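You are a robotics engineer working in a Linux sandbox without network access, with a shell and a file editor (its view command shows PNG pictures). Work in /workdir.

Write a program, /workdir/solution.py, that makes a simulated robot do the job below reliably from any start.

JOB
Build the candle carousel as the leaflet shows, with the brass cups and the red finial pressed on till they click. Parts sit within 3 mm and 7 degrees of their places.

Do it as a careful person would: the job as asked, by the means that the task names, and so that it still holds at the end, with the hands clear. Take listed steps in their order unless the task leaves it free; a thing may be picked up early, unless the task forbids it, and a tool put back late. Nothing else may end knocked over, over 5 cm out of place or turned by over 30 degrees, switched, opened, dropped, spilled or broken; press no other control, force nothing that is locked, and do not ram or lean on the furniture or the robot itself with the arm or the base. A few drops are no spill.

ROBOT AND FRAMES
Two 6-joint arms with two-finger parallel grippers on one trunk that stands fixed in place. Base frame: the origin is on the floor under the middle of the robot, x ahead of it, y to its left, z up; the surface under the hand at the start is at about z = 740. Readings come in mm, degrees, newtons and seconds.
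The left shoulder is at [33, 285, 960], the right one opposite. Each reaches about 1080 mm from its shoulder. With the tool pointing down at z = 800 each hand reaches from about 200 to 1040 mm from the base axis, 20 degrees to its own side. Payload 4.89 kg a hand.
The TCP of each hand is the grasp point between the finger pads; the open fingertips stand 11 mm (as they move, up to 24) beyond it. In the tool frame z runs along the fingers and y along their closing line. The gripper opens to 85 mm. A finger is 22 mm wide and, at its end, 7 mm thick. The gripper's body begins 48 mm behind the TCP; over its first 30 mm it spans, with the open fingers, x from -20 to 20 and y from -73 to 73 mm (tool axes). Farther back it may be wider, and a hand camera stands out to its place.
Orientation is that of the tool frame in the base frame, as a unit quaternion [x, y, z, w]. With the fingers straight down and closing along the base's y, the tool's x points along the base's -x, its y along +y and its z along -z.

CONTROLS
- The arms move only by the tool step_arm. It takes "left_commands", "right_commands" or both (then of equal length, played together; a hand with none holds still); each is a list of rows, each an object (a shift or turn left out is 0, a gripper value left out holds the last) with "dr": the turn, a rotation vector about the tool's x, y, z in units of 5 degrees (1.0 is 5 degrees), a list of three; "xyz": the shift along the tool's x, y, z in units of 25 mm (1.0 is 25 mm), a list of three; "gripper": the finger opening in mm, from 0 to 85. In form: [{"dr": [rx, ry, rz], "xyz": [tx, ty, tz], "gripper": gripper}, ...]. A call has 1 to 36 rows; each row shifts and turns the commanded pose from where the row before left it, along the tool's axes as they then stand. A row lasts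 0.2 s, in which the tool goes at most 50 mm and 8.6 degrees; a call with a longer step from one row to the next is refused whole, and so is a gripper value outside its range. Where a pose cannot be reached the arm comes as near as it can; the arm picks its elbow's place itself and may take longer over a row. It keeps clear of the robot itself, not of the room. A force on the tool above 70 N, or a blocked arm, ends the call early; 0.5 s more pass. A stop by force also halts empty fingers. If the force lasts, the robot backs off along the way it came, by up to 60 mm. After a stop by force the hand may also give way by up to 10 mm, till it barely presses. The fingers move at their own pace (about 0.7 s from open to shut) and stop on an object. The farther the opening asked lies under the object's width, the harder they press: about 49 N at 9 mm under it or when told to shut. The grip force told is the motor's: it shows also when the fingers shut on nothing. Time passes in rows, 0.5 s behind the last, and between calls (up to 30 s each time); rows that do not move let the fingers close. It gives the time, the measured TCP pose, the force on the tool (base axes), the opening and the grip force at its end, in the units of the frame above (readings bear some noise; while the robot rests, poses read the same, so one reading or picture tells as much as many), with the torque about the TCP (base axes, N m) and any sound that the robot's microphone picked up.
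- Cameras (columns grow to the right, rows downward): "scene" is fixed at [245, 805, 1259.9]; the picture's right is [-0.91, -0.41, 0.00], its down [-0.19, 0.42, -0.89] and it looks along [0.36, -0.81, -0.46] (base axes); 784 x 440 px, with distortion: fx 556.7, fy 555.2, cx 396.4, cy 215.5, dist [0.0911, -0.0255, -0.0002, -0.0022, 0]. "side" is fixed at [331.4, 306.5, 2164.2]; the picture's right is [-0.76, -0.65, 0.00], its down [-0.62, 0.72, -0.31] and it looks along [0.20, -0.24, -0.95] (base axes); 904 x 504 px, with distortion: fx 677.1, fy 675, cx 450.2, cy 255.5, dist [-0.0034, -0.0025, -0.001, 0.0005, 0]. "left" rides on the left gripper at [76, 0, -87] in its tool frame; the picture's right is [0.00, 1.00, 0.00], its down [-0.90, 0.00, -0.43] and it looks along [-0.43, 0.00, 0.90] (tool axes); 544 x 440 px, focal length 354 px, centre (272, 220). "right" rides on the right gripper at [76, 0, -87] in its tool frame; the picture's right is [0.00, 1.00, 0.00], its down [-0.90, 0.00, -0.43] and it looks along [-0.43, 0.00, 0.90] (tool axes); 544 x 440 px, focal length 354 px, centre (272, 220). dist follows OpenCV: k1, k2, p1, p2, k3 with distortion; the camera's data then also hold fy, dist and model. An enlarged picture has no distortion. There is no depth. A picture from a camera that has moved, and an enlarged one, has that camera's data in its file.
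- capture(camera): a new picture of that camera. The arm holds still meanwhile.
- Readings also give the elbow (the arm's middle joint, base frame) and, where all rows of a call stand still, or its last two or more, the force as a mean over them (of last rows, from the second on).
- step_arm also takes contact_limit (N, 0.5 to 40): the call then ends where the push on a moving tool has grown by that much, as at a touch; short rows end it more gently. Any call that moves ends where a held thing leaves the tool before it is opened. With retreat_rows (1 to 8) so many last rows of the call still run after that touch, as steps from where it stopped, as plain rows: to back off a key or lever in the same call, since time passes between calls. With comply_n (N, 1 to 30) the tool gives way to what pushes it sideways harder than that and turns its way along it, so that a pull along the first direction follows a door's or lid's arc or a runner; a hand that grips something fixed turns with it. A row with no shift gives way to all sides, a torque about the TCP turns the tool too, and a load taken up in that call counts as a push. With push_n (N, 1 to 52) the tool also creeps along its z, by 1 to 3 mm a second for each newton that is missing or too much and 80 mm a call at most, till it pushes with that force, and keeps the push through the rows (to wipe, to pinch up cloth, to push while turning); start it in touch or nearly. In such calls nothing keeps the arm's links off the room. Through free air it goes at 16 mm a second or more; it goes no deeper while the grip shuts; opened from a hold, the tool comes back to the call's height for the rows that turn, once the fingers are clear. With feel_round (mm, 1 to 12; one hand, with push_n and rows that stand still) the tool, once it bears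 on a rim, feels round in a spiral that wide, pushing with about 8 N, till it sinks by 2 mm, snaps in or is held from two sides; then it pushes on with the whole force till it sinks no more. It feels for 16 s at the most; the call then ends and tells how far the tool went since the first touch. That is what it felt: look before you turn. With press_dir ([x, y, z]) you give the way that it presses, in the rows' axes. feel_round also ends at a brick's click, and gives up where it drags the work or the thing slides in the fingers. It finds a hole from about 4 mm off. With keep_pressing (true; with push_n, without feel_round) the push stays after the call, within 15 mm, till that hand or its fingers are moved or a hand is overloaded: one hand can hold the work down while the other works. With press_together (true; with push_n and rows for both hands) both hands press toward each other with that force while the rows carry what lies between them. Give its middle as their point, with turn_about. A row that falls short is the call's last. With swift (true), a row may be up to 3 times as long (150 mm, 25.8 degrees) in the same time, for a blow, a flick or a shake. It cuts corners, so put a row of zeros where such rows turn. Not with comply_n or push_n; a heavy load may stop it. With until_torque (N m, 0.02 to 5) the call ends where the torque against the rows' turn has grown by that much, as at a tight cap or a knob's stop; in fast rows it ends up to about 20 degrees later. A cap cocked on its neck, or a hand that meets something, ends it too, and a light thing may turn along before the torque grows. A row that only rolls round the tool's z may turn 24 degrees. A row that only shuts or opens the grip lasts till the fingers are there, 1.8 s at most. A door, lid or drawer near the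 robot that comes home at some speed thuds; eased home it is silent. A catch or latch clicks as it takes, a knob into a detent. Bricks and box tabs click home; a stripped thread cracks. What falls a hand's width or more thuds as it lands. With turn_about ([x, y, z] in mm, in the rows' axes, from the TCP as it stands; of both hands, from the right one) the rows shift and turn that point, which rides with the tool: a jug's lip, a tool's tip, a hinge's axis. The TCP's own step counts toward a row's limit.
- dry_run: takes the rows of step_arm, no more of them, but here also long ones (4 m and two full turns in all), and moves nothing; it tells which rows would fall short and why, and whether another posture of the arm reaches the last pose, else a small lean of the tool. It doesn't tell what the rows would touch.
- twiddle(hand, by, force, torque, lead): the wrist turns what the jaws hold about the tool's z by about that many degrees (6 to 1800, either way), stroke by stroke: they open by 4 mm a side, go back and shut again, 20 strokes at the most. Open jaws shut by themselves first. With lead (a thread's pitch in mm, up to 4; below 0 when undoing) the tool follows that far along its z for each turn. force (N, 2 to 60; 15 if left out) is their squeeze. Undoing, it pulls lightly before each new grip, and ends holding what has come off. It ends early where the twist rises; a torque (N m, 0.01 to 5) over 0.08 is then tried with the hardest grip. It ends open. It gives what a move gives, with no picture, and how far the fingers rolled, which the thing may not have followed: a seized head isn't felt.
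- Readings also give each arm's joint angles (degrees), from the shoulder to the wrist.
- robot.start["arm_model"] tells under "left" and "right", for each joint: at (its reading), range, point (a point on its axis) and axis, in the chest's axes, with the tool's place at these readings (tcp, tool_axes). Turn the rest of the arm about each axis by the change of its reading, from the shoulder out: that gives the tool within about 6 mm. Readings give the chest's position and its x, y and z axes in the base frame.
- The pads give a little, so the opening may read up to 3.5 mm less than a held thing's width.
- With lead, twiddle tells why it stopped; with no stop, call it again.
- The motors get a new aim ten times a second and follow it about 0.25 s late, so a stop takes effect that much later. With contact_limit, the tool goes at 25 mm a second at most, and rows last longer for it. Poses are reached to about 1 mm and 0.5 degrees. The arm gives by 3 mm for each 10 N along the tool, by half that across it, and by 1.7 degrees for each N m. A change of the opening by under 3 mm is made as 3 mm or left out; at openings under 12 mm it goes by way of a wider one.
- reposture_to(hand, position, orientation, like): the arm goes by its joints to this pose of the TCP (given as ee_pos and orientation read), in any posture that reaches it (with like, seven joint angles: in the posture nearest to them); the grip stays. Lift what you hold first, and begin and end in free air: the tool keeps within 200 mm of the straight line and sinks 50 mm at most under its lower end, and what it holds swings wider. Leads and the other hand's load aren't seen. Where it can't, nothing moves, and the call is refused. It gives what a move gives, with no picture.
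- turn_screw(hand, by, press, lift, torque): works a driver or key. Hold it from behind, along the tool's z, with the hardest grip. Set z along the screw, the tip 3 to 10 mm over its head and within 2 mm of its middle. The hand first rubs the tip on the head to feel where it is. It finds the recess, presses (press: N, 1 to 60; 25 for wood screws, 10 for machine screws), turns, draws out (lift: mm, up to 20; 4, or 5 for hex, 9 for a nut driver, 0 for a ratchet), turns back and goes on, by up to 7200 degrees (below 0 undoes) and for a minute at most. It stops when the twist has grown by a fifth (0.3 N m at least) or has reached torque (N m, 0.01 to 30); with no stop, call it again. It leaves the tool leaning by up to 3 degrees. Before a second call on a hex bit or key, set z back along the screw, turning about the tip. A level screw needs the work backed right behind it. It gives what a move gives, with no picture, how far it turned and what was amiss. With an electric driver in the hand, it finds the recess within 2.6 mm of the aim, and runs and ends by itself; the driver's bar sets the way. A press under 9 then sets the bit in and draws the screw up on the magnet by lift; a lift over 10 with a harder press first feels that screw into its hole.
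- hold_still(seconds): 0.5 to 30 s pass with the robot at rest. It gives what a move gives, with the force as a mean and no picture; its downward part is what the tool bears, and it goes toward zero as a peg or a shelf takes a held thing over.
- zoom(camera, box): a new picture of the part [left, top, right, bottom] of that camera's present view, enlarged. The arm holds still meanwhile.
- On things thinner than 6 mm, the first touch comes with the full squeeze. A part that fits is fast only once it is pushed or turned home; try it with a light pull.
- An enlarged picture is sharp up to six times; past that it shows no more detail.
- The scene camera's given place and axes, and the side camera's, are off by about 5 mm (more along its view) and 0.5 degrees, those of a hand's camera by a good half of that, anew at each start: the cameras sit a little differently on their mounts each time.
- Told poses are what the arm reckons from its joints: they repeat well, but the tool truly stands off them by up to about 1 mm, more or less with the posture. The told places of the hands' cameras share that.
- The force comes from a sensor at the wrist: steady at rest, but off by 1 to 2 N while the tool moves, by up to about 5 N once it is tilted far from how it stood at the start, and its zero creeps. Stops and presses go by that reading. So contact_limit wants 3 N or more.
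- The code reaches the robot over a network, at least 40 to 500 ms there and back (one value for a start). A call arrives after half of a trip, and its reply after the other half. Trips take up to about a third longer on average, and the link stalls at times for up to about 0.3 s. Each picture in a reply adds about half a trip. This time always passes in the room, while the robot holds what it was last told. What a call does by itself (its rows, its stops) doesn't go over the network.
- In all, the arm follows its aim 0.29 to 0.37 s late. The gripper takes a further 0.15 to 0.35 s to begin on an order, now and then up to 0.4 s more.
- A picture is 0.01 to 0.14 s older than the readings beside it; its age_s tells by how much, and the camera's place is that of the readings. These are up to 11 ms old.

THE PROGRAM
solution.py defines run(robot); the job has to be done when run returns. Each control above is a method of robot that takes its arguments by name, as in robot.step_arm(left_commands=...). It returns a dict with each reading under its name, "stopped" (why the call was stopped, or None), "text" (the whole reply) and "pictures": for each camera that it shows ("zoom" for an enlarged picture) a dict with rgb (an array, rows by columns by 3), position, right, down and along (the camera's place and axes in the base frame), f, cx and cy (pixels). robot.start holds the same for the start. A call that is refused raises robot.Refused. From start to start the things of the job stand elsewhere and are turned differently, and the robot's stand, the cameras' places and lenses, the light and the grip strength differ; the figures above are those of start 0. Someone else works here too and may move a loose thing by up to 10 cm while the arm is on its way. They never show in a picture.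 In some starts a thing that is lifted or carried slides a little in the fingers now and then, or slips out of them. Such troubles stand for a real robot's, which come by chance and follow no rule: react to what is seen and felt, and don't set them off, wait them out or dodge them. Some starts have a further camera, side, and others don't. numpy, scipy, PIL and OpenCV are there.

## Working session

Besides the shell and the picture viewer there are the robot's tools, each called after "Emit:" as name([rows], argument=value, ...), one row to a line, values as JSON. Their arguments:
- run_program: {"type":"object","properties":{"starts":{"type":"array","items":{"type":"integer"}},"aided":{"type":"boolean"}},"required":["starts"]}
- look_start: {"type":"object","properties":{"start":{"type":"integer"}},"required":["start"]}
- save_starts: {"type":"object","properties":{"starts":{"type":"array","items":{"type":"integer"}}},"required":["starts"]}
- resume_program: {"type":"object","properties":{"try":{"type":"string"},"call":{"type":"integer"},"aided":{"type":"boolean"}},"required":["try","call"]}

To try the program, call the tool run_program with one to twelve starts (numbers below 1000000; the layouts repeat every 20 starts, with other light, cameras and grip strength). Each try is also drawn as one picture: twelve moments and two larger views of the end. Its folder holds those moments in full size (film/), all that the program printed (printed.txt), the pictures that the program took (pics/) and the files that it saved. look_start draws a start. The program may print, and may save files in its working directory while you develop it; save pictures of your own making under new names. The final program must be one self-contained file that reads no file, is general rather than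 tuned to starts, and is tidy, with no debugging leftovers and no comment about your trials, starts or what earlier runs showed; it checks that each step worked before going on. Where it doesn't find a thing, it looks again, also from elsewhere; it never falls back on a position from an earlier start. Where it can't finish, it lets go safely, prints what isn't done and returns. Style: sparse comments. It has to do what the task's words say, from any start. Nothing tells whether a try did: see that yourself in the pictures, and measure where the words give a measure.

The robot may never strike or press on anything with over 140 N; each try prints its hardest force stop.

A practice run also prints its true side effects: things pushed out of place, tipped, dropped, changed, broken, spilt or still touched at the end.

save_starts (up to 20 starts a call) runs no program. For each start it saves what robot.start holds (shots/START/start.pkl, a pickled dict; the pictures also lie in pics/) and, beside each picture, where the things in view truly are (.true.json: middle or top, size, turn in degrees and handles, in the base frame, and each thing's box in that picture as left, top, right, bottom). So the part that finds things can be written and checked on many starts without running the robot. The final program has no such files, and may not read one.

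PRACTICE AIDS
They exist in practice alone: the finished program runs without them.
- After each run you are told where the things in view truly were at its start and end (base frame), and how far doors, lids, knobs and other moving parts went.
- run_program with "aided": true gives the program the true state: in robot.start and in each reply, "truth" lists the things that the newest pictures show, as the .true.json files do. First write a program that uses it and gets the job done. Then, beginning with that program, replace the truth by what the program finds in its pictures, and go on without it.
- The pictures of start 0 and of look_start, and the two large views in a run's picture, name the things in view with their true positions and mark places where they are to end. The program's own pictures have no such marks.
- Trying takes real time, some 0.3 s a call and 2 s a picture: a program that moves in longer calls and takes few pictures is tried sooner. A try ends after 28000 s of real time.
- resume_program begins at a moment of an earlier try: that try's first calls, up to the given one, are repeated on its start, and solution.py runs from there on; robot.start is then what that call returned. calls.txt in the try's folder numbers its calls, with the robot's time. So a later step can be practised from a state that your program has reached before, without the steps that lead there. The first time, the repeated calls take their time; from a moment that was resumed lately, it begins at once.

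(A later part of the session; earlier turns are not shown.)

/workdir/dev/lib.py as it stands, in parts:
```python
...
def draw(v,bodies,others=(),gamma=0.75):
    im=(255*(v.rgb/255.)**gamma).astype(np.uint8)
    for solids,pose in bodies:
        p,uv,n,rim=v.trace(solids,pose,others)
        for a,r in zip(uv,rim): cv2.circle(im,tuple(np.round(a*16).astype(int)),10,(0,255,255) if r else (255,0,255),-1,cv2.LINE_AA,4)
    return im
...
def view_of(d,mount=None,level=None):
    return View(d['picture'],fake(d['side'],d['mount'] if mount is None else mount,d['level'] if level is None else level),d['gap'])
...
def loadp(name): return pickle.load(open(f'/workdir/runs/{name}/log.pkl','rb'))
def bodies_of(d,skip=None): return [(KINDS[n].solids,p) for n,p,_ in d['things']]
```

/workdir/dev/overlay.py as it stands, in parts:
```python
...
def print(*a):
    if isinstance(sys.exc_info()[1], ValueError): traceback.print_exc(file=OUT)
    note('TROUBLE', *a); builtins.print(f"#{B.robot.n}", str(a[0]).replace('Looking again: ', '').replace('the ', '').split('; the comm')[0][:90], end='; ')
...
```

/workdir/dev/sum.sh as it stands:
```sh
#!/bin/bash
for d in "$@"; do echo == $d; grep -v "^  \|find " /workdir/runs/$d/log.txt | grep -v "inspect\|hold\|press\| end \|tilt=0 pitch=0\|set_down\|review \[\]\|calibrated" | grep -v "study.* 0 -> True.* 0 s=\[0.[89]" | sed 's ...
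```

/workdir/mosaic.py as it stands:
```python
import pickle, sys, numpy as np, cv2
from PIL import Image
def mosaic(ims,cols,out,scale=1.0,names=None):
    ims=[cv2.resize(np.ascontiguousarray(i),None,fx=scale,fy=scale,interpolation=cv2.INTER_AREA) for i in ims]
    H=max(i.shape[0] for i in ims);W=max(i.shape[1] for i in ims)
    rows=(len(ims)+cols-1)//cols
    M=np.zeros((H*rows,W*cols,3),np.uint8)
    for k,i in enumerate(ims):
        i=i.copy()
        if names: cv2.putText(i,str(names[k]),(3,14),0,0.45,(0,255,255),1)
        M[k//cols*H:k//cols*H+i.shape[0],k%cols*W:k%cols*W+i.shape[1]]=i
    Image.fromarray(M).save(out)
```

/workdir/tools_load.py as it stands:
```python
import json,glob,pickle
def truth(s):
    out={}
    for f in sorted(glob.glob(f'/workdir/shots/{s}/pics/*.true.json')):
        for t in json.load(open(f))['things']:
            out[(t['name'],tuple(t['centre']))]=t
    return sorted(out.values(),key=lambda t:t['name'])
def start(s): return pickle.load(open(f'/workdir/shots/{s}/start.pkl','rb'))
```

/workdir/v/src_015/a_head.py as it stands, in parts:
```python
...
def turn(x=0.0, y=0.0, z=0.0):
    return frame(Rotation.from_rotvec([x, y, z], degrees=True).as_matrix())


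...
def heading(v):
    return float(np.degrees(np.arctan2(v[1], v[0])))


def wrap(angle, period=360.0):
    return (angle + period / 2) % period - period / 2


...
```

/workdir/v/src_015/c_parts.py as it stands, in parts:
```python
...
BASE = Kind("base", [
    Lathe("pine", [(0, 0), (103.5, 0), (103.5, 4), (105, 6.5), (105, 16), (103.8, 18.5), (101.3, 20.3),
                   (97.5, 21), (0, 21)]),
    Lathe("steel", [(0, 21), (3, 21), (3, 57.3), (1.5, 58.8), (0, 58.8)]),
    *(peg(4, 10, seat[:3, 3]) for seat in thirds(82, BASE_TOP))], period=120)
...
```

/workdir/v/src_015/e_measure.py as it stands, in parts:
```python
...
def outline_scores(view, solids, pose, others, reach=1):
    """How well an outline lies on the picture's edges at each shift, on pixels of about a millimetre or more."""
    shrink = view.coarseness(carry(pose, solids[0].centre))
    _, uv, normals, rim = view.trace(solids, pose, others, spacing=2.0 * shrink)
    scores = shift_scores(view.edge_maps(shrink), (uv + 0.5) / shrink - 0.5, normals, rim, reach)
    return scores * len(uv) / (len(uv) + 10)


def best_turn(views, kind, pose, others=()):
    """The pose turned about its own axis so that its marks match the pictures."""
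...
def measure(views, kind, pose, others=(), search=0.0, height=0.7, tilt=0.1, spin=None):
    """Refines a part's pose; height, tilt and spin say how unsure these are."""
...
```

View /workdir/runs/016_start3/film.png

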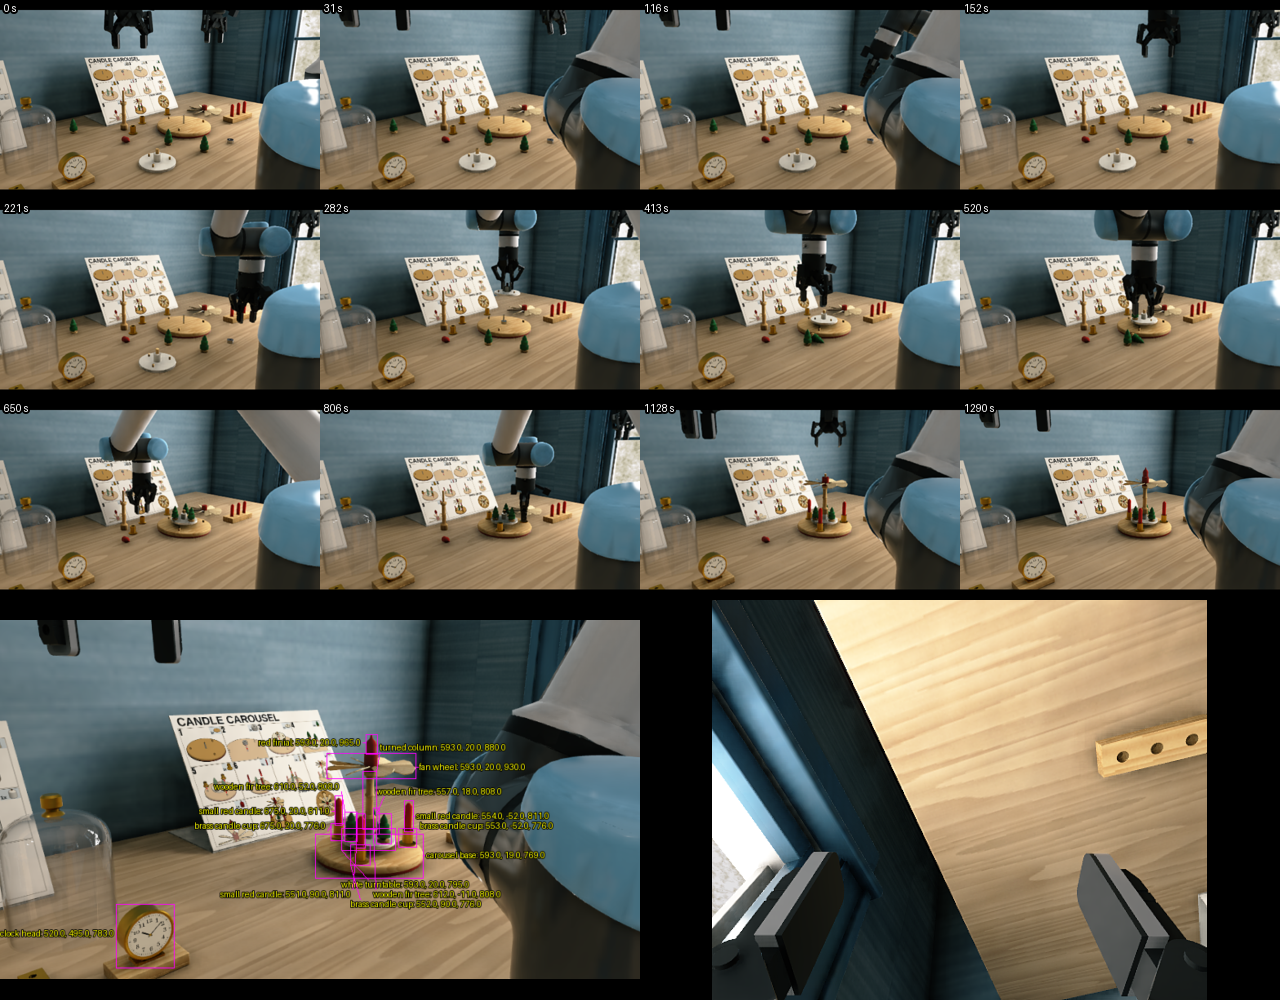

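```bash
cd /workdir; dev/sum.sh 016_start1 016_start2 016_start3 016_start4; for i in 1 2 3 4; do grep -c "snapped" runs/016_start$i/log.txt;  grep -o "'heard': '[^']*'" runs/016_start$i/log.txt | sort | uniq -c; done
```

```text
== 016_start1
#380 take finial left tilt=88 pitch=52 lean=36 twist=9 width=20 gap=36
cpu 239 pictures 136
== 016_start2
#379 take finial left tilt=88 pitch=58 lean=30 twist=4 width=20 gap=36
cpu 230 pictures 136
== 016_start3
#110 TROUBLE the tree has slipped out
#140 study tree [519. 138.  13.] 102 -> True [519. 137.  12.] 102 s=[0.86, 0.84, 0.77] 
#192 take tree left tilt=102 pitch=55 lean=47 twist=24 width=27 gap=43
#440 take finial left tilt=88 pitch=58 lean=30 twist=0 width=20 gap=36
cpu 299 pictures 158
== 016_start4
#332 take column right tilt=0 pitch=15 lean=15 twist=3 width=7 gap=23
#400 take finial left tilt=88 pitch=58 lean=30 twist=167 width=20 gap=36
cpu 248 pictures 140
4
      4 'heard': 'snap'
4
      4 'heard': 'snap'
4
      4 'heard': 'snap'
      1 'heard': 'thud'
4
      4 'heard': 'snap'
```

Emit:
run_program(starts=[5,6,7,8])

```text
start 5: the program ran to its end; ended at 1514 s after 562 calls; force stops 0; side effects: none; picture: runs/017_start5/film.png
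truly, at the start (base frame, mm): carousel base middle [640.0, 73.0, 769.0], turned -91.0 degrees; steel bearing middle [692.0, 286.0, 746.0], turned 55.0 degrees; white turntable middle [683.0, 438.0, 762.0], turned 11.0 degrees; wooden fir tree middle [639.0, -73.0, 767.0], turned -176.0 degrees; wooden fir tree middle [494.0, 209.0, 767.0], turned 139.0 degrees; wooden fir tree middle [800.0, 296.0, 767.0], turned -37.0 degrees; turned column middle [739.0, 238.0, 817.0], turned 82.0 degrees; fan wheel middle [727.0, -190.0, 757.0], turned 1.0 degrees; small red candle middle [550.0, -99.0, 781.0], turned 99.0 degrees; small red candle middle [557.0, -144.0, 781.0], turned 99.0 degrees; small red candle middle [564.0, -188.0, 781.0], turned 99.0 degrees; red finial middle [431.0, 92.0, 751.0], turned -130.0 degrees; brass candle cup middle [499.0, 306.0, 755.0], turned -103.0 degrees; brass candle cup middle [785.0, -47.0, 755.0], turned -173.0 degrees; brass candle cup middle [786.0, 169.0, 755.0], turned -31.0 degrees; candle block middle [557.0, -144.0, 751.0], turned 99.0 degrees
truly, at the end (base frame, mm): carousel base middle [639.0, 73.0, 769.0], turned -91.0 degrees; steel bearing middle [639.0, 74.0, 767.0], turned 37.0 degrees; white turntable middle [639.0, 74.0, 795.0], turned 28.0 degrees; wooden fir tree middle [603.0, 75.0, 808.0], turned 136.0 degrees; wooden fir tree middle [658.0, 104.0, 808.0], turned -178.0 degrees; wooden fir tree middle [655.0, 42.0, 808.0], turned 169.0 degrees; turned column middle [639.0, 74.0, 880.0], turned 64.0 degrees; fan wheel middle [639.0, 74.0, 930.0], turned 13.0 degrees; small red candle middle [599.0, 145.0, 811.0], turned 83.0 degrees; small red candle middle [597.0, 3.0, 811.0], turned 97.0 degrees; small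 red candle middle [721.0, 72.0, 811.0], turned 69.0 degrees; red finial middle [639.0, 74.0, 965.0], turned 28.0 degrees; brass candle cup middle [721.0, 72.0, 776.0], turned -122.0 degrees; brass candle cup middle [597.0, 3.0, 776.0], turned -154.0 degrees; brass candle cup middle [599.0, 145.0, 776.0], turned -62.0 degrees; clock head middle [570.0, 545.0, 783.0], turned -90.0 degrees
#99 turntable has slipped out; #199 tree has slipped out;

start 6: the program ran to its end; ended at 1238 s after 490 calls; force stops 0; side effects: none; picture: runs/017_start6/film.png
truly, at the start (base frame, mm): carousel base middle [576.0, 15.0, 769.0], turned -87.0 degrees; steel bearing middle [618.0, 248.0, 746.0], turned 87.0 degrees; white turntable middle [500.0, 365.0, 762.0], turned 163.0 degrees; wooden fir tree middle [607.0, 200.0, 767.0], turned 115.0 degrees; wooden fir tree middle [419.0, 186.0, 767.0], turned 19.0 degrees; wooden fir tree middle [394.0, 85.0, 767.0], turned 10.0 degrees; turned column middle [703.0, 247.0, 817.0], turned 105.0 degrees; fan wheel middle [701.0, -289.0, 757.0], turned -83.0 degrees; small red candle middle [496.0, -184.0, 781.0], turned 105.0 degrees; small red candle middle [507.0, -227.0, 781.0], turned 105.0 degrees; small red candle middle [519.0, -271.0, 781.0], turned 105.0 degrees; red finial middle [734.0, 338.0, 751.0], turned 172.0 degrees; brass candle cup middle [635.0, 323.0, 755.0], turned 40.0 degrees; brass candle cup middle [680.0, 186.0, 755.0], turned 71.0 degrees; brass candle cup middle [751.0, 105.0, 755.0], turned 175.0 degrees; clock head middle [520.0, 495.0, 783.0], turned -90.0 degrees
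truly, at the end (base frame, mm): carousel base middle [577.0, 15.0, 769.0], turned -87.0 degrees; steel bearing middle [577.0, 15.0, 767.0], turned 15.0 degrees; white turntable middle [577.0, 15.0, 795.0], turned 151.0 degrees; wooden fir tree middle [595.0, -16.0, 808.0], turned 85.0 degrees; wooden fir tree middle [594.0, 47.0, 808.0], turned 82.0 degrees; wooden fir tree middle [541.0, 14.0, 808.0], turned 28.0 degrees; turned column middle [577.0, 15.0, 880.0], turned 86.0 degrees; fan wheel middle [577.0, 15.0, 930.0], turned -29.0 degrees; small red candle middle [540.0, -58.0, 811.0], turned 123.0 degrees; small red candle middle [532.0, 83.0, 811.0], turned 166.0 degrees; small red candle middle [659.0, 19.0, 811.0], turned 168.0 degrees; red finial middle [577.0, 15.0, 965.0], turned -15.0 degrees; brass candle cup middle [659.0, 19.0, 776.0], turned 28.0 degrees; brass candle cup middle [532.0, 83.0, 776.0], turned 14.0 degrees; brass candle cup middle [540.0, -59.0, 776.0], turned 104.0 degrees; clock head middle [520.0, 495.0, 783.0], turned -90.0 degrees
#411 finial has slipped out;

start 7: the program ran to its end; ended at 1318 s after 463 calls; force stops 0; side effects: none; picture: runs/017_start7/film.png
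truly, at the start (base frame, mm): carousel base middle [595.0, -30.0, 769.0], turned -90.0 degrees; steel bearing middle [419.0, 43.0, 746.0], turned 137.0 degrees; white turntable middle [414.0, 301.0, 762.0], turned 92.0 degrees; wooden fir tree middle [437.0, -71.0, 767.0], turned 36.0 degrees; wooden fir tree middle [601.0, 237.0, 767.0], turned -151.0 degrees; wooden fir tree middle [757.0, 19.0, 767.0], turned -49.0 degrees; turned column middle [740.0, 95.0, 817.0], turned 93.0 degrees; fan wheel middle [524.0, -339.0, 757.0], turned -110.0 degrees; small red candle middle [366.0, -117.0, 781.0], turned 90.0 degrees; small red candle middle [366.0, -162.0, 781.0], turned 90.0 degrees; small red candle middle [366.0, -207.0, 781.0], turned 90.0 degrees; red finial middle [734.0, -37.0, 751.0], turned -108.0 degrees; brass candle cup middle [646.0, 111.0, 755.0], turned 9.0 degrees; brass candle cup middle [750.0, -173.0, 755.0], turned 100.0 degrees; brass candle cup middle [748.0, -97.0, 755.0], turned 98.0 degrees; clock head middle [520.0, 445.0, 783.0], turned -90.0 degrees
truly, at the end (base frame, mm): carousel base middle [594.0, -30.0, 769.0], turned -90.0 degrees; steel bearing middle [595.0, -30.0, 767.0], turned 139.0 degrees; white turntable middle [594.0, -30.0, 795.0], turned 31.0 degrees; wooden fir tree middle [612.0, 2.0, 808.0], turned 37.0 degrees; wooden fir tree middle [559.0, -30.0, 808.0], turned -151.0 degrees; wooden fir tree middle [613.0, -61.0, 808.0], turned -64.0 degrees; turned column middle [594.0, -30.0, 880.0], turned 79.0 degrees; fan wheel middle [594.0, -30.0, 930.0], turned -73.0 degrees; small red candle middle [553.0, -101.0, 811.0], turned 76.0 degrees; small red candle middle [553.0, 41.0, 811.0], turned 60.0 degrees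; small red candle middle [676.0, -30.0, 811.0], turned 60.0 degrees; red finial middle [594.0, -30.0, 965.0], turned -19.0 degrees; brass candle cup middle [676.0, -30.0, 776.0], turned 9.0 degrees; brass candle cup middle [553.0, 41.0, 776.0], turned 53.0 degrees; brass candle cup middle [554.0, -101.0, 776.0], turned 173.0 degrees; clock head middle [520.0, 445.0, 783.0], turned -90.0 degrees
#89 turntable has slipped out;

start 8: the program ran to its end; ended at 1766 s after 636 calls; force stops 0; side effects: none; picture: runs/017_start8/film.png
truly, at the start (base frame, mm): carousel base middle [598.0, -82.0, 769.0], turned -91.0 degrees; steel bearing middle [364.0, -132.0, 746.0], turned 111.0 degrees; white turntable middle [558.0, 238.0, 762.0], turned -37.0 degrees; wooden fir tree middle [612.0, 104.0, 767.0], turned -83.0 degrees; wooden fir tree middle [399.0, 42.0, 767.0], turned -95.0 degrees; wooden fir tree middle [705.0, 202.0, 767.0], turned 60.0 degrees; turned column middle [702.0, 77.0, 817.0], turned 92.0 degrees; fan wheel middle [641.0, -353.0, 757.0], turned 88.0 degrees; small red candle middle [489.0, -273.0, 781.0], turned 75.0 degrees; small red candle middle [478.0, -316.0, 781.0], turned 75.0 degrees; small red candle middle [466.0, -360.0, 781.0], turned 75.0 degrees; red finial middle [771.0, 167.0, 751.0], turned -144.0 degrees; brass candle cup middle [753.0, -28.0, 755.0], turned 167.0 degrees; brass candle cup middle [399.0, -73.0, 755.0], turned 5.0 degrees; brass candle cup middle [663.0, 130.0, 755.0], turned 84.0 degrees; candle block middle [478.0, -316.0, 751.0], turned 75.0 degrees
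truly, at the end (base frame, mm): carousel base middle [598.0, -81.0, 769.0], turned -90.0 degrees; steel bearing middle [598.0, -81.0, 767.0], turned 100.0 degrees; white turntable middle [597.0, -81.0, 795.0], turned -91.0 degrees; wooden fir tree middle [561.0, -80.0, 808.0], turned -98.0 degrees; wooden fir tree middle [616.0, -50.0, 808.0], turned -172.0 degrees; wooden fir tree middle [614.0, -113.0, 808.0], turned 28.0 degrees; turned column middle [597.0, -81.0, 880.0], turned 75.0 degrees; fan wheel middle [597.0, -80.0, 930.0], turned 148.0 degrees; small red candle middle [556.0, -151.0, 811.0], turned 89.0 degrees; small red candle middle [556.0, -10.0, 811.0], turned 60.0 degrees; small red candle middle [680.0, -81.0, 811.0], turned 44.0 degrees; red finial middle [597.0, -81.0, 965.0], turned -17.0 degrees; brass candle cup middle [557.0, -10.0, 776.0], turned 109.0 degrees; brass candle cup middle [680.0, -81.0, 776.0], turned 3.0 degrees; brass candle cup middle [556.0, -152.0, 776.0], turned 83.0 degrees; clock head middle [520.0, 395.0, 783.0], turned -90.0 degrees
#235 brass cup does not go on; #490 fan wheel is not where it was; #553 finial is not where it was;
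```

```bash
cd /workdir; dev/sum.sh 017_start5 017_start6 017_start7 017_start8
```

```text
== 017_start5
#99 TROUBLE the turntable has slipped out
#121 study turntable [683. 439.  21.] 0 -> True [683. 440.  22.] 0 s=[0.77, 0.87, 0.86] 
#199 TROUBLE the tree has slipped out
#214 orient turntable 1.5 s=0.86
#222 study tree [898. 354.  11.] 103 -> True [897. 355.  12.] 102 s=[0.89, 0.9, 0.84] 
#229 take tree left tilt=102 pitch=100 lean=2 twist=59 width=27 gap=43
#245 take tree left tilt=102 pitch=58 lean=44 twist=138 width=27 gap=43
#440 align -5.7
#511 take finial left tilt=88 pitch=58 lean=30 twist=104 width=20 gap=36
cpu 390 pictures 177
== 017_start6
#124 orient turntable -1.7 s=0.80
#328 align 2.2
#347 orient turntable -1.9 s=0.88
#399 take finial left tilt=88 pitch=58 lean=30 twist=168 width=20 gap=36
#411 TROUBLE the finial has slipped out
#434 study finial [583. 264.  11.] 88 -> True [584. 264.  11.] 88 s=[0.92, 0.95, 0.98] 
#441 orient turntable 1.6 s=0.86
#441 take finial left tilt=88 pitch=58 lean=30 twist=128 width=20 gap=36
cpu 286 pictures 157
== 017_start7
#89 TROUBLE the turntable has slipped out
#412 take finial left tilt=88 pitch=52 lean=36 twist=84 width=20 gap=27
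cpu 297 pictures 148
== 017_start8
#235 TROUBLE the brass cup does not go on
#262 study brass cup [469. 139.  16.] 0 -> True [469. 139.  15.] 0 s=[0.78, 0.76, 0.78] 
#277 study brass cup [753. -28.  16.] 0 -> True [753. -29.  15.] 1 s=[0.84, 0.8, 0.85] 
#285 orient base -4.7 s=0.84
#285 orient turntable 4.7 s=0.85
#285 align -4.2
#332 take brass cup right tilt=1 pitch=0 lean=1 twist=5 width=21 gap=37
#490 TROUBLE the fan wheel is not where it was
#550 take finial left tilt=88 pitch=58 lean=30 twist=81 width=20 gap=36
#553 TROUBLE the finial is not where it was
#576 study finial [770. 165.  10.] 88 -> True [771. 166.  10.] 88 s=[0.87, 0.83, 0.82] 
#583 take finial left tilt=88 pitch=58 lean=30 twist=136 width=20 gap=36
cpu 428 pictures 200
```

```bash
cd /workdir && cat dev/show.sh; dev/show.sh 017_start8 186 240 all | cut -c1-190
```

```text
#!/bin/bash
# show.sh rundir from to [all]
awk -v a=$2 -v b=$3 -v all=$4 '{ if (match($0,/#[0-9]+/)) { n=substr($0,RSTART+1,RLENGTH-1)+0; if (n>=a && n<=b && (all!="" || substr($0,1,1)=="#")) print substr($0,1,210) } }' /workdir/runs/$1/log.txt
#186 hold brass cup x=[-0.8  0.6 -0.7  0.3] s=0.77/2 held=[ 0.7 -0.1 30.1] 0 
  #187 t=502.8 r 13r  [680.9, -76.1, 808.1] F [-0.21, -0.39, -0.64] g 20.8 39.1  
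#188 hold brass cup x=[-0.  0. -0.  0.] s=0.74/2 held=[ 0.7 -0.  30.2] 0 
  #189 t=505.2 r 14r {'contact_limit': 4} [680.6, -76.3, 801.7] F [0.2, 0.0, -0.1] g 20.8 39.2 stopped in row 8 (right hand): TOUCH 
  #190 t=506.7 r 4r  [680.6, -76.2, 801.7] F [-2.12, -1.01, 7.27] g 20.8 39.2  
  #191 t=508.3 r 4r  [680.6, -76.2, 801.7] F [-2.15, -1.07, 8.07] g 20.8 39.3  
  #192 t=509.4 r 2r  [680.7, -76.2, 801.7] F [0.4, -0.3, -0.2] g 20.8 39.3  
#192 press 8 off [-0.2 -0.7 10.5] -> [-0.1 -0.6 10.5] 
  #193 t=510.9 r 4r  [680.6, -76.1, 809.5] F [-0.1, -0.9, -1.1] g 20.8 39.2  
  #194 t=513.8 r 10r  [678.7, -76.5, 809.6] F [-0.18, -0.52, -0.43] g 20.8 39.5  
#195 hold brass cup x=[ 0. -0. -0.  0.] s=0.72/2 held=[ 0.7 -0.  30.2] 0 
  #196 t=516.3 r 14r {'contact_limit': 4} [678.7, -76.4, 801.8] F [0.1, -0.4, 1.1] g 20.8 39.3 stopped in row 9 (right hand): TOUCH 
  #197 t=517.9 r 4r  [678.6, -76.4, 801.8] F [-1.57, -1.14, 6.49] g 20.8 40.0  
  #198 t=519.4 r 4r  [678.7, -76.4, 801.8] F [-2.24, -1.39, 8.75] g 20.8 39.6  
  #199 t=520.5 r 2r  [678.7, -76.4, 801.8] F [0.4, -0.7, 0.4] g 20.8 40.1  
#199 press 8 off [-2.1 -0.8 10.6] -> [-2.1 -0.8 10.6] 
  #200 t=522.1 r 4r  [678.5, -76.5, 809.0] F [-0.2, -0.7, -0.9] g 20.8 39.0  
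  #201 t=525.0 r 10r  [682.7, -75.3, 809.1] F [-0.2, -0.09, -0.67] g 20.8 39.2  
#202 hold brass cup x=[-0.  0. -0.  0.] s=0.71/2 held=[ 0.7 -0.  30.2] 0 
  #203 t=527.4 r 14r {'contact_limit': 4} [682.8, -74.9, 801.9] F [-0.2, -0.1, 0.5] g 20.8 39.7 stopped in row 8 (right hand): TOUCH 
  #204 t=529.0 r 4r  [682.9, -74.9, 801.9] F [-1.4, -0.86, 6.11] g 20.8 39.7  
  #205 t=530.5 r 4r  [682.8, -74.9, 801.9] F [-0.39, -0.44, 9.78] g 20.8 39.5  
  #206 t=531.7 r 2r  [682.0, -75.3, 801.8] F [-0.1, -0.5, 0.2] g 20.8 39.6  
#206 press 8 off [ 2.   0.8 10.7] -> [ 1.2  0.4 10.6] 
  #207 t=533.2 r 4r  [682.2, -75.0, 808.9] F [-0.5, -0.3, -1.1] g 20.8 39.0  
  #208 t=536.1 r 10r  [680.2, -74.3, 809.2] F [-0.15, -0.47, -1.1] g 20.8 39.4  
#209 hold brass cup x=[-0.  0.  0.  0.] s=0.72/2 held=[ 0.7 -0.  30.2] 0 
  #210 t=538.5 r 14r {'contact_limit': 4} [680.3, -74.3, 801.9] F [-0.2, -0.2, 0.4] g 20.8 39.8 stopped in row 8 (right hand): TOUCH 
  #211 t=540.1 r 4r  [680.3, -74.3, 801.9] F [-1.8, -0.82, 5.96] g 20.8 39.4  
  #212 t=541.6 r 4r  [680.4, -74.2, 801.9] F [-2.89, -1.23, 9.92] g 20.8 39.2  
  #213 t=542.8 r 2r  [680.3, -74.3, 801.9] F [-0.3, -0.4, -0.2] g 20.8 39.0  
#213 press 8 off [-0.5  1.4 10.7] -> [-0.5  1.4 10.7] 
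  #214 t=544.3 r 4r  [680.2, -74.4, 809.0] F [-0.2, -0.1, -1.3] g 20.8 39.2  
  #215 t=547.2 r 10r  [680.9, -76.9, 808.6] F [-0.06, -0.14, -1.15] g 20.8 39.4  
#216 hold brass cup x=[-0. -0.  0. -0.] s=0.74/2 held=[ 0.7 -0.  30.1] 0 
  #217 t=549.6 r 14r {'contact_limit': 4} [681.1, -77.0, 801.7] F [-0.1, 0.2, 0.0] g 20.8 39.5 stopped in row 8 (right hand): TOUCH 
  #218 t=551.1 r 4r  [681.2, -76.9, 801.7] F [-2.36, -0.67, 7.62] g 20.8 38.5  
  #219 t=552.7 r 4r  [681.2, -76.9, 801.7] F [-2.33, -0.72, 8.02] g 20.8 39.6  
  #220 t=553.8 r 2r  [681.2, -76.9, 801.7] F [0.1, -0.2, -0.4] g 20.8 39.7  
#220 press 8 off [ 0.3 -1.3 10.5] -> [ 0.4 -1.2 10.5] 
  #221 t=555.4 r 4r  [680.8, -77.0, 809.1] F [-0.4, -0.5, -0.9] g 20.8 39.1  
  #222 t=558.2 r 10r  [676.9, -76.7, 809.1] F [-0.15, -0.27, -0.84] g 20.8 39.7  
#223 hold brass cup x=[-0.8  0.9 -0.8 -0. ] s=0.73/2 held=[ 0.7 -0.  30.1] 0 
  #224 t=560.7 r 14r {'contact_limit': 4} [677.0, -76.6, 801.8] F [-0.1, -0.4, 0.4] g 20.8 39.2 stopped in row 8 (right hand): TOUCH 
  #225 t=562.2 r 4r  [677.0, -76.6, 801.8] F [-1.97, -0.95, 6.22] g 20.8 39.8  
  #226 t=563.8 r 4r  [677.0, -76.5, 801.8] F [-3.17, -1.46, 10.43] g 20.8 39.2  
  #227 t=564.9 r 2r  [677.1, -76.6, 801.8] F [0.1, -0.2, 0.2] g 20.8 39.4  
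#227 press 8 off [-3.8 -1.  10.6] -> [-3.7 -1.  10.6] 
  #228 t=566.4 r 4r  [676.8, -76.7, 809.3] F [0.0, 0.0, -1.4] g 20.8 38.8  
  #229 t=569.3 r 10r  [684.7, -73.9, 809.2] F [0.14, -0.25, -0.87] g 20.8 38.9  
#230 hold brass cup x=[-0.  0.  0.  0.] s=0.74/2 held=[ 0.7 -0.  30.1] 0 
  #231 t=571.8 r 14r {'contact_limit': 4} [684.9, -73.6, 801.8] F [-0.7, -0.1, -0.4] g 20.8 38.8 stopped in row 8 (right hand): TOUCH 
  #232 t=573.3 r 4r  [684.9, -73.6, 801.8] F [-0.24, 0.05, 6.9] g 20.8 39.3  
  #233 t=574.9 r 4r  [684.9, -73.6, 801.7] F [-0.54, -0.17, 9.08] g 20.8 39.1  
  #234 t=576.0 r 2r  [684.5, -73.7, 801.8] F [-0.5, -0.1, -0.1] g 20.8 39.3  
#234 press 8 off [ 4.1  2.1 10.6] -> [ 3.7  2.  10.6] 
  #235 t=577.6 r 4r  [684.5, -74.8, 808.8] F [-0.7, -0.5, -1.3] g 20.8 39.5  
#235 TROUBLE Looking again: the brass cup does not go on
  #236 t=579.0 r 3r  [684.5, -74.8, 808.8] F [-0.52, -0.61, -1.35] g 20.8 39.8  
  #237 t=581.5 r 9r  [684.7, -74.8, 858.9] F [0.0, 0.0, -0.9] g 20.8 38.9  
#237 set_down
  #238 t=590.1 r 36r  [470.0, 139.9, 786.7] F [-0.28, -0.05, -0.63] g 20.8 39.3  
#239 hold brass cup x=[ 0. -0.  0. -0.] s=0.73/2 held=[ 0.7 -0.  30.1] 0 
  #240 t=594.2 r 21r {'contact_limit': 4} [470.0, 139.9, 770.9] F [-0.3, -0.1, 0.3] g 20.8 39.8 stopped in row 17 (right hand): TOUCH 
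```

```bash
cd /workdir && dev/show.sh 017_start8 480 492 all | cut -c1-190; dev/show.sh 017_start8 548 556 all | cut -c1-190; grep "find finial\|find fan" runs/017_start8/log.txt; cat dev/t_crop.py
```

```text
  #480 t=1233.5 l 4r  [596.5, -80.7, 941.2] F [-0.98, -0.55, 5.88] g 7.6 44.1  
  #481 t=1235.1 l 4r  [596.6, -80.8, 941.1] F [-1.36, -0.21, 9.97] g 7.6 44.0  
  #482 t=1236.2 l 2r  [596.5, -80.6, 941.2] F [-0.4, -0.7, 0.2] g 7.6 43.6  
#482 press 8 off [-0.6 -0.2  0.1] -> [-0.5 -0.2  0.1] 
  #483 t=1238.0 l 3r  [596.5, -80.6, 941.2] F [-0.68, -0.7, -0.19] g 23.1 0.1  
  #484 t=1240.7 l 10r  [596.4, -80.7, 995.0] F [-0.63, -0.49, -0.87] g 23.1 0.0  
#485 inspect column at [597.5 -81.6  62.9] x=[ 0.  -0.  -0.   0.1 -0.1  0. ] s=0.81 n=273 
#485 take fan wheel right tilt=0 pitch=0 lean=0 twist=17 width=26 gap=42
  #486 t=1249.3 l 34r  [379.8, 551.5, 1101.1] F [-1.06, -0.8, -0.99] g 23.1 0.1  
  #487 t=1255.1 r 24r  [619.1, -402.9, 853.6] F [0.24, -0.13, -0.84] g 41.6 0.0  
#488 inspect fan wheel at [ 641.6 -353.2    0.7] x=[-0.1 -0.3 -0.4 -0.   0.  -0.1] s=0.89 n=855 
  #489 t=1257.9 r 9r  [640.9, -353.3, 812.9] F [0.01, -0.05, -1.35] g 41.6 0.0  
#490 inspect fan wheel at [ 641.6 -353.2    0.7] x=[ 0.   4.1 -4.  -0.   0.   0.2] s=0.25 n=1678 
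#490 TROUBLE Looking again: the fan wheel is not where it was
  #491 t=1259.5 r 3r  [640.9, -353.3, 812.9] F [-0.24, 0.13, -1.23] g 41.6 0.1  
  #492 t=1262.0 r 9r  [640.8, -353.0, 863.1] F [-0.4, -0.1, -1.5] g 41.6 0.1  
  #549 t=1454.5 r 26r  [669.9, -205.7, 1064.9] F [1.39, -0.54, -1.21] g 85.1 0.0  
#550 review [] twist -1.3 91 88 79 85 80 82 88 89 91 82 89 83 96 90 79 84 82 81 84 0 89 90 86 85 90 89 80 83 82 84 71 90 0 90 85 79
#550 take finial left tilt=88 pitch=58 lean=30 twist=81 width=20 gap=36
  #551 t=1479.6 r 35r  [379.4, -479.6, 1099.4] F [-0.18, -0.15, -1.05] g 85.1 0.2  
  #552 t=1487.2 l 33r  [714.7, 177.2, 840.6] F [0.48, -1.0, -0.87] g 36.3 0.1  
#553 inspect finial at [774.7 181.3  10. ] x=[-7.5 -5.1 -4.   0.3 -0.1  2.7] s=0.28 n=163 
#553 TROUBLE Looking again: the finial is not where it was
  #554 t=1488.7 l 3r  [714.7, 177.2, 840.6] F [0.45, -0.96, -0.75] g 36.3 0.0  
  #555 t=1491.3 l 9r  [714.6, 177.2, 890.9] F [0.3, -1.1, -1.4] g 36.3 0.0  
  #556 t=1498.1 l 30r  [553.0, 71.1, 1112.1] F [-0.87, -0.87, 0.53] g 84.8 0.0  
#17 find fan wheel 1/1 [0.93 [ 640 -350    3] 0] next
#17 find finial 1/1 [0.80 [756 154  10] 88] next [0.61 [765 160   0] 0]
#60 find fan wheel 1/1 [0.95 [ 642 -354    0] 0] next
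#60 find finial 1/1 [0.66 [754 157  15] 108] next [0.52 [763 161   0] 0]
#255 find fan wheel 1/1 [0.95 [ 642 -353    1] 0] next
#255 find finial 1/1 [0.80 [756 156  10] 88] next [0.46 [762 161   0] 0]
#505 find fan wheel 1/1 [0.95 [ 654 -423    0] 0] next
#505 find finial 1/1 [0.75 [775 181  10] 88] next [0.74 [766 161   0] 0]
#505 find fan wheel 1/4 [0.95 [ 654 -423    0] 0] next [0.95 [ 654 -423    0] 0]
#568 find finial 1/1 [0.77 [756 154  10] 88] next [0.48 [762 159   0] 0]
#568 find finial 3/4 [0.77 [756 154  10] 88] [0.33 [768 162  10] 88] [0.48 [773 173  10] 88] next [0.50 [760 167  10] 88]
exec(open('/workdir/dev/lib.py').read())
# t_crop.py run from to x y z size
L=loadp(sys.argv[1]); a,b=int(sys.argv[2]),int(sys.argv[3]); c=np.array(list(map(float,sys.argv[4:7]))); size=float(sys.argv[7]); ims=[]
for d in L['views']:
    if a<=d['n']<=b:
        v=view_of(d); uv=v.pixels(c)
        if v.inside(uv):
            h=size*v.scale(c)/2; k=200/h
            im=cv2.warpAffine((255*(v.rgb/255.)**.8).astype(np.uint8),np.array([[k,0,200-k*uv[0]],[0,k,200-k*uv[1]]]),(400,400),flags=cv2.INTER_CUBIC)
            cv2.putText(im,str(d['n']),(5,20),0,.7,(255,255,0),2); ims.append(im)
ims=ims[:8]; n=min(4,len(ims))
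ims+= [np.zeros_like(ims[0])]*(-len(ims)%n)
cv2.imwrite('/workdir/v/crop.png',np.vstack([np.hstack(ims[i:i+n]) for i in range(0,len(ims),n)])[...,::-1])
```

```bash
cd /workdir && dev/show.sh 017_start8 45 186 | cut -c1-170 | grep -i "base\|turntable\|orient\|calib"; dev/show.sh 017_start8 250 262 | grep -i "base\|orient"; cat dev/lib.py; python3 dev/t_crop.py 017_start8 185 185 598 -82 21 260
```

```text
#60 calibrated left level=738.91 mount=[ 1.9  -1.14  1.11] [-0.04  0.08  0.42] s=0.76
#60 find base 1/1 [0.86 [598 -82   0] 0] next
#60 find turntable 1/1 [0.83 [558 237   0] 0] next
#72 inspect base at [598.4 -81.6  -0.1] x=[ 0.7  0.8 -0.1 -0.   0.  -0.1] s=0.80 n=213 
#82 take turntable left tilt=0 pitch=0 lean=0 twist=1 width=22 gap=38
#85 inspect turntable at [558.6 236.6  -0.2] x=[ 0.5 -0.3  0.  -0.  -0.   0.1] s=0.83 n=609 
#87 inspect turntable at [558.6 236.6  -0.1] x=[-0.  -0.   0.1 -0.  -0.  -0. ] s=0.82 n=1176 
#91 inspect turntable at [558.5 237.2  -0.1] x=[-0.1  0.7  0.  -0.   0.   0.1] s=0.83 n=481 
#94 inspect base at [598.2 -82.4  -0.1] x=[-0.3 -0.9 -0.1  0.  -0.  -0.7] s=0.78 n=160 
#95 hold turntable x=[-0.   0.2  0.   0. ] s=0.81/2 held=[-0.7  0.1 35.9] 0 
#97 hold turntable x=[0. 0. 0. 0.] s=0.82/2 held=[-0.7  0.1 35.9] 0 
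#104 inspect turntable at [598.2 -82.1  32.8] x=[-0.   0.3 -0.   0.  -0.1 -0. ] s=0.83 n=569 
#115 inspect base at [598.1 -82.7  -0.3] x=[-0.1 -0.2 -0.1  0.  -0.   0.4] s=0.76 n=190 
#116 inspect turntable at [598.  -82.3  32.8] x=[-0.2  0.3  0.1 -0.   0.  -0.5] s=0.73 n=630 
#138 inspect base at [598.2 -82.2  -0.4] x=[ 0.   0.5 -0.1 -0.   0.  -0.4] s=0.77 n=214 
#139 inspect turntable at [598.2 -82.4  32.7] x=[ 0.2 -0.6 -0.   0.  -0.   1.7] s=0.81 n=566 
#161 inspect base at [598.5 -82.3  -0.4] x=[ 0.3 -0.2  0.  -0.  -0.   0.2] s=0.86 n=167 
#162 inspect turntable at [599.  -82.5  32.7] x=[ 0.4 -0.  -0.  -0.   0.  -1.8] s=0.76 n=364 
#185 inspect base at [599.  -81.5  -0.3] x=[ 0.5  0.8  0.   0.  -0.   0.4] s=0.89 n=132 
#255 find base 1/1 [0.81 [599 -82   0] 0] next
import pickle,sys,glob,types,time
sys.path.insert(0,'/workdir')
from mosaic import mosaic
exec(compile(''.join(open(f).read() for f in sorted(glob.glob('/workdir/src/[a-y]_*.py'))),'/workdir/v/all.py','exec'))
open('/workdir/v/all.py','w').write(''.join(open(f).read() for f in sorted(glob.glob('/workdir/src/[a-y]_*.py'))))
np.set_printoptions(suppress=True,precision=2,linewidth=170)
def fake(side,mount=np.eye(4),level=740.): return types.SimpleNamespace(side=side,mount=mount,level=level,load=None)
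def draw(v,bodies,others=(),gamma=0.75):
    im=(255*(v.rgb/255.)**gamma).astype(np.uint8)
    for solids,pose in bodies:
        p,uv,n,rim=v.trace(solids,pose,others)
        for a,r in zip(uv,rim): cv2.circle(im,tuple(np.round(a*16).astype(int)),10,(0,255,255) if r else (255,0,255),-1,cv2.LINE_AA,4)
    return im
from tools_load import truth,start
NAMES={'carousel base':BASE,'steel bearing':BEARING,'white turntable':TURNTABLE,'wooden fir tree':TREE,'brass candle cup':CUP,'small red candle':CANDLE,'turned column':COLUMN,'fan wheel':FAN,'red finial':FINIAL,'candle block':BLOCK,'clear dome':DOME,'clock head':CLOCK,'carousel leaflet':LEAFLET}
def true_pose(t):
    k=NAMES[t['name']]; c=np.array(t['centre'])-[0,0,740]
    if k is LEAFLET: return shift(c[0]-96.5,c[1],0)
    if k is CLOCK: return shift(c[0],c[1],0)
    if k is FINIAL and t['tilt']>45: return shift(*c)@turn(z=t['yaw']+180)@turn(y=t['tilt'])@shift(z=-17.5)
    return shift(c[0],c[1],t['foot_top_z'][0]-740)@turn(z=t['yaw']+{BASE:90,TURNTABLE:30}.get(k,0))
def load(run):
    d=glob.glob(f'/workdir/runs/{int(run):03d}_*')[0]
    return pickle.load(open(d+'/log.pkl','rb'))
def view_of(d,mount=None,level=None):
    return View(d['picture'],fake(d['side'],d['mount'] if mount is None else mount,d['level'] if level is None else level),d['gap'])
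KINDS={k.name:k for k in (BASE,BEARING,TURNTABLE,TREE,CUP,CANDLE,COLUMN,FAN,FINIAL,BLOCK,LEAFLET,DOME,CLOCK)}
def loadp(name): return pickle.load(open(f'/workdir/runs/{name}/log.pkl','rb'))
def bodies_of(d,skip=None): return [(KINDS[n].solids,p) for n,p,_ in d['things']]Traceback (most recent call last):
  File "/workdir/dev/t_crop.py", line 12, in <module>
    ims+= [np.zeros_like(ims[0])]*(-len(ims)%n)
                         ~~~^^^
IndexError: list index out of range
```

```bash
cd /workdir && cat > v/t1.py <<'E'
exec(open('/workdir/dev/lib.py').read())
L=loadp('017_start8'); ims=[]
for d in L['views']:
    if d['n'] in (72,94,115,138,161,185):
        v=view_of(d); b=[p for n,p,_ in d['things'] if n=='base'][0]
        print(d['n'],d['side'],heading(b[:3,0]))
        ims.append(draw(v,[(BASE.solids,b)],[x for x in bodies_of(d) if x[0] is not BASE.solids]))
for d in L['views']:
    b=[p for n,p,_ in d['things'] if n=='base']
    if b and 15<d['n']<300: print(d['n'],round(heading(b[0][:3,0]),1),end='; ')
cv2.imwrite('v/crop.png',np.vstack([np.hstack([cv2.resize(i,(544,440)) for i in ims[k:k+3]]) for k in (0,3)])[...,::-1])
E
python3 v/t1.py
```

```text
72 right 4.440196240895855
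94 left 4.311989488050385
115 left 3.5658313627470832
138 left 4.015442000136783
161 left 3.605755293426391
185 right 3.76972759229155
19 4.4; 27 4.0; 29 4.0; 31 4.0; 34 4.0; 36 4.0; 38 4.0; 41 4.0; 49 3.9; 51 3.9; 53 3.9; 56 3.9; 58 3.9; 60 3.9; 63 4.4; 65 4.4; 69 4.4; 72 4.4; 73 4.3; 75 4.3; 82 4.3; 85 4.3; 87 4.3; 91 4.3; 94 4.3; 95 3.6; 97 3.6; 104 3.6; 106 3.6; 108 3.6; 112 3.6; 115 3.6; 116 4.0; 117 4.0; 119 4.0; 127 4.0; 129 4.0; 131 4.0; 135 4.0; 138 4.0; 139 3.6; 140 3.6; 142 3.6; 149 3.6; 151 3.6; 153 3.6; 157 3.6; 161 3.6; 162 3.8; 163 3.8; 165 3.8; 172 3.8; 176 3.8; 178 3.8; 182 3.8; 185 3.8; 186 4.2; 188 4.2; 195 4.2; 202 4.2; 209 4.2; 216 4.2; 223 4.2; 230 4.2; 239 4.2; 244 4.2; 246 4.2; 249 4.2; 251 4.2; 253 4.2; 255 4.2; 258 4.2; 260 4.2; 262 4.2; 265 4.2; 267 4.2; 270 4.2; 273 4.2; 275 4.2; 277 4.2; 281 4.2; 283 4.2; 285 4.2; 287 -0.6; 289 -0.6; 293 -0.6; 298 -0.6; 
```

View /workdir/v/crop.png

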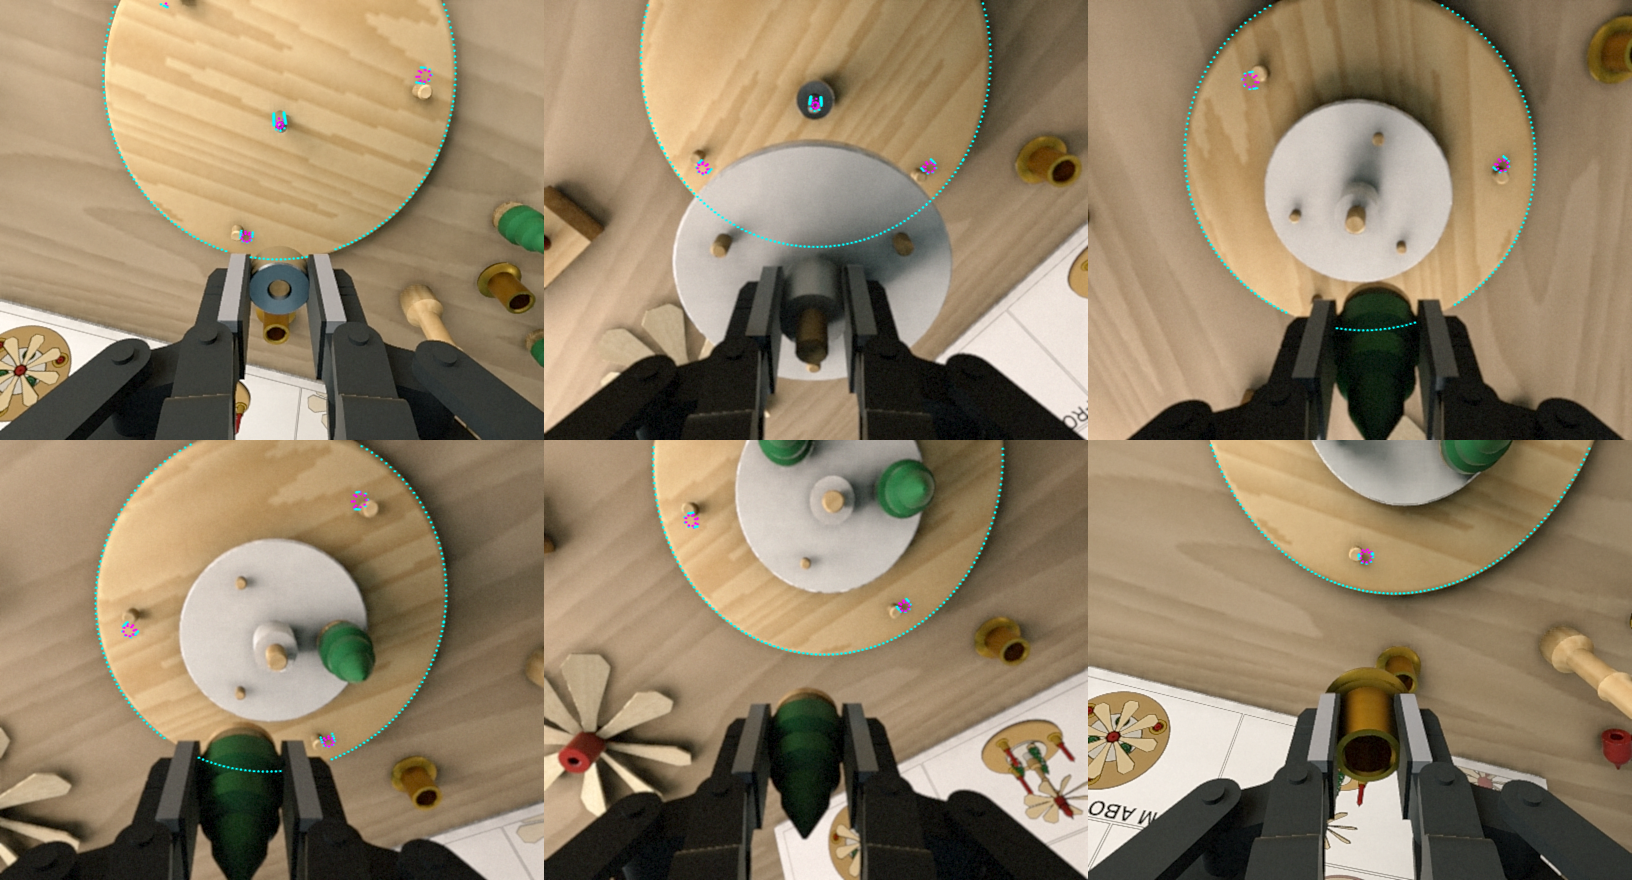

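```bash
cd /workdir && cat > v/t2.py <<'E'
exec(open('/workdir/dev/lib.py').read())
import os
for run in sys.argv[1:]:
    L=loadp(run)
    true=[p for d in L['views'][-1:] for n,p,_ in d['things'] if n=='base'][0]
    out=[]
    for side in ('right','left'):
        ds=[d for d in L['views'] if d['side']==side and 17<d['n']<64 and d.get('tag')!='survey' and not d['load']][1:7]
        later=[d for d in L['views'] if d['side']==side][-1]
        views=[view_of(d,later['mount'],later['level']) for d in ds]
        b=[p for n,p,_ in ds[-1]['things'] if n=='base'][0]
        others=[x for x in bodies_of(ds[-1]) if x[0] is not BASE.solids]
        pose,fit=measure(views,BASE.core,b,others,search=8,height=0.01)
        tw=np.arange(-60,60,150/BASE.radius)
        sc=np.array([sum(outline_scores(v,BASE.marks,pose@turn(z=t),others).max() for v in views) for t in tw])
        best=tw[sc.argmax()]; second=sc[np.abs(tw-best)>3].max()
        p2,fit=measure(views,BASE,best_turn(views,BASE,pose,others),others,height=0.01)
        out.append(f"{side} {len(views)} was {wrap(heading(b[:3,0])-heading(true[:3,0]),120):.1f} now {wrap(heading(p2[:3,0])-heading(true[:3,0]),120):.1f} score {sc.max():.2f}/{second:.2f}")
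    print(run,*out)
E
python3 v/t2.py 016_start1 016_start2 016_start3 016_start4 017_start5 017_start6 017_start7 017_start8
```

```text
016_start1 right 6 was -0.2 now -0.3 score 2.48/1.13 left 6 was -0.3 now -0.2 score 2.61/1.20
016_start2 right 6 was 0.1 now -0.0 score 2.48/1.14 left 6 was -0.1 now -0.2 score 2.60/1.18
016_start3 right 6 was -1.1 now -0.9 score 2.57/1.14 left 6 was -1.1 now -0.9 score 2.51/1.11
016_start4 right 6 was -0.2 now -0.7 score 2.43/1.13 left 6 was -0.8 now -0.7 score 2.37/1.17
017_start5 right 6 was 0.3 now 0.3 score 2.42/1.01 left 6 was 0.1 now -0.1 score 2.49/1.15
017_start6 right 6 was 0.0 now -0.1 score 2.49/1.04 left 6 was 0.2 now -0.2 score 2.46/1.06
017_start7 right 6 was -0.2 now -0.3 score 2.48/1.12 left 6 was -0.1 now -0.2 score 2.49/1.13
017_start8 right 6 was 4.3 now -0.4 score 2.37/1.09 left 6 was 4.2 now -0.6 score 2.16/1.06
```

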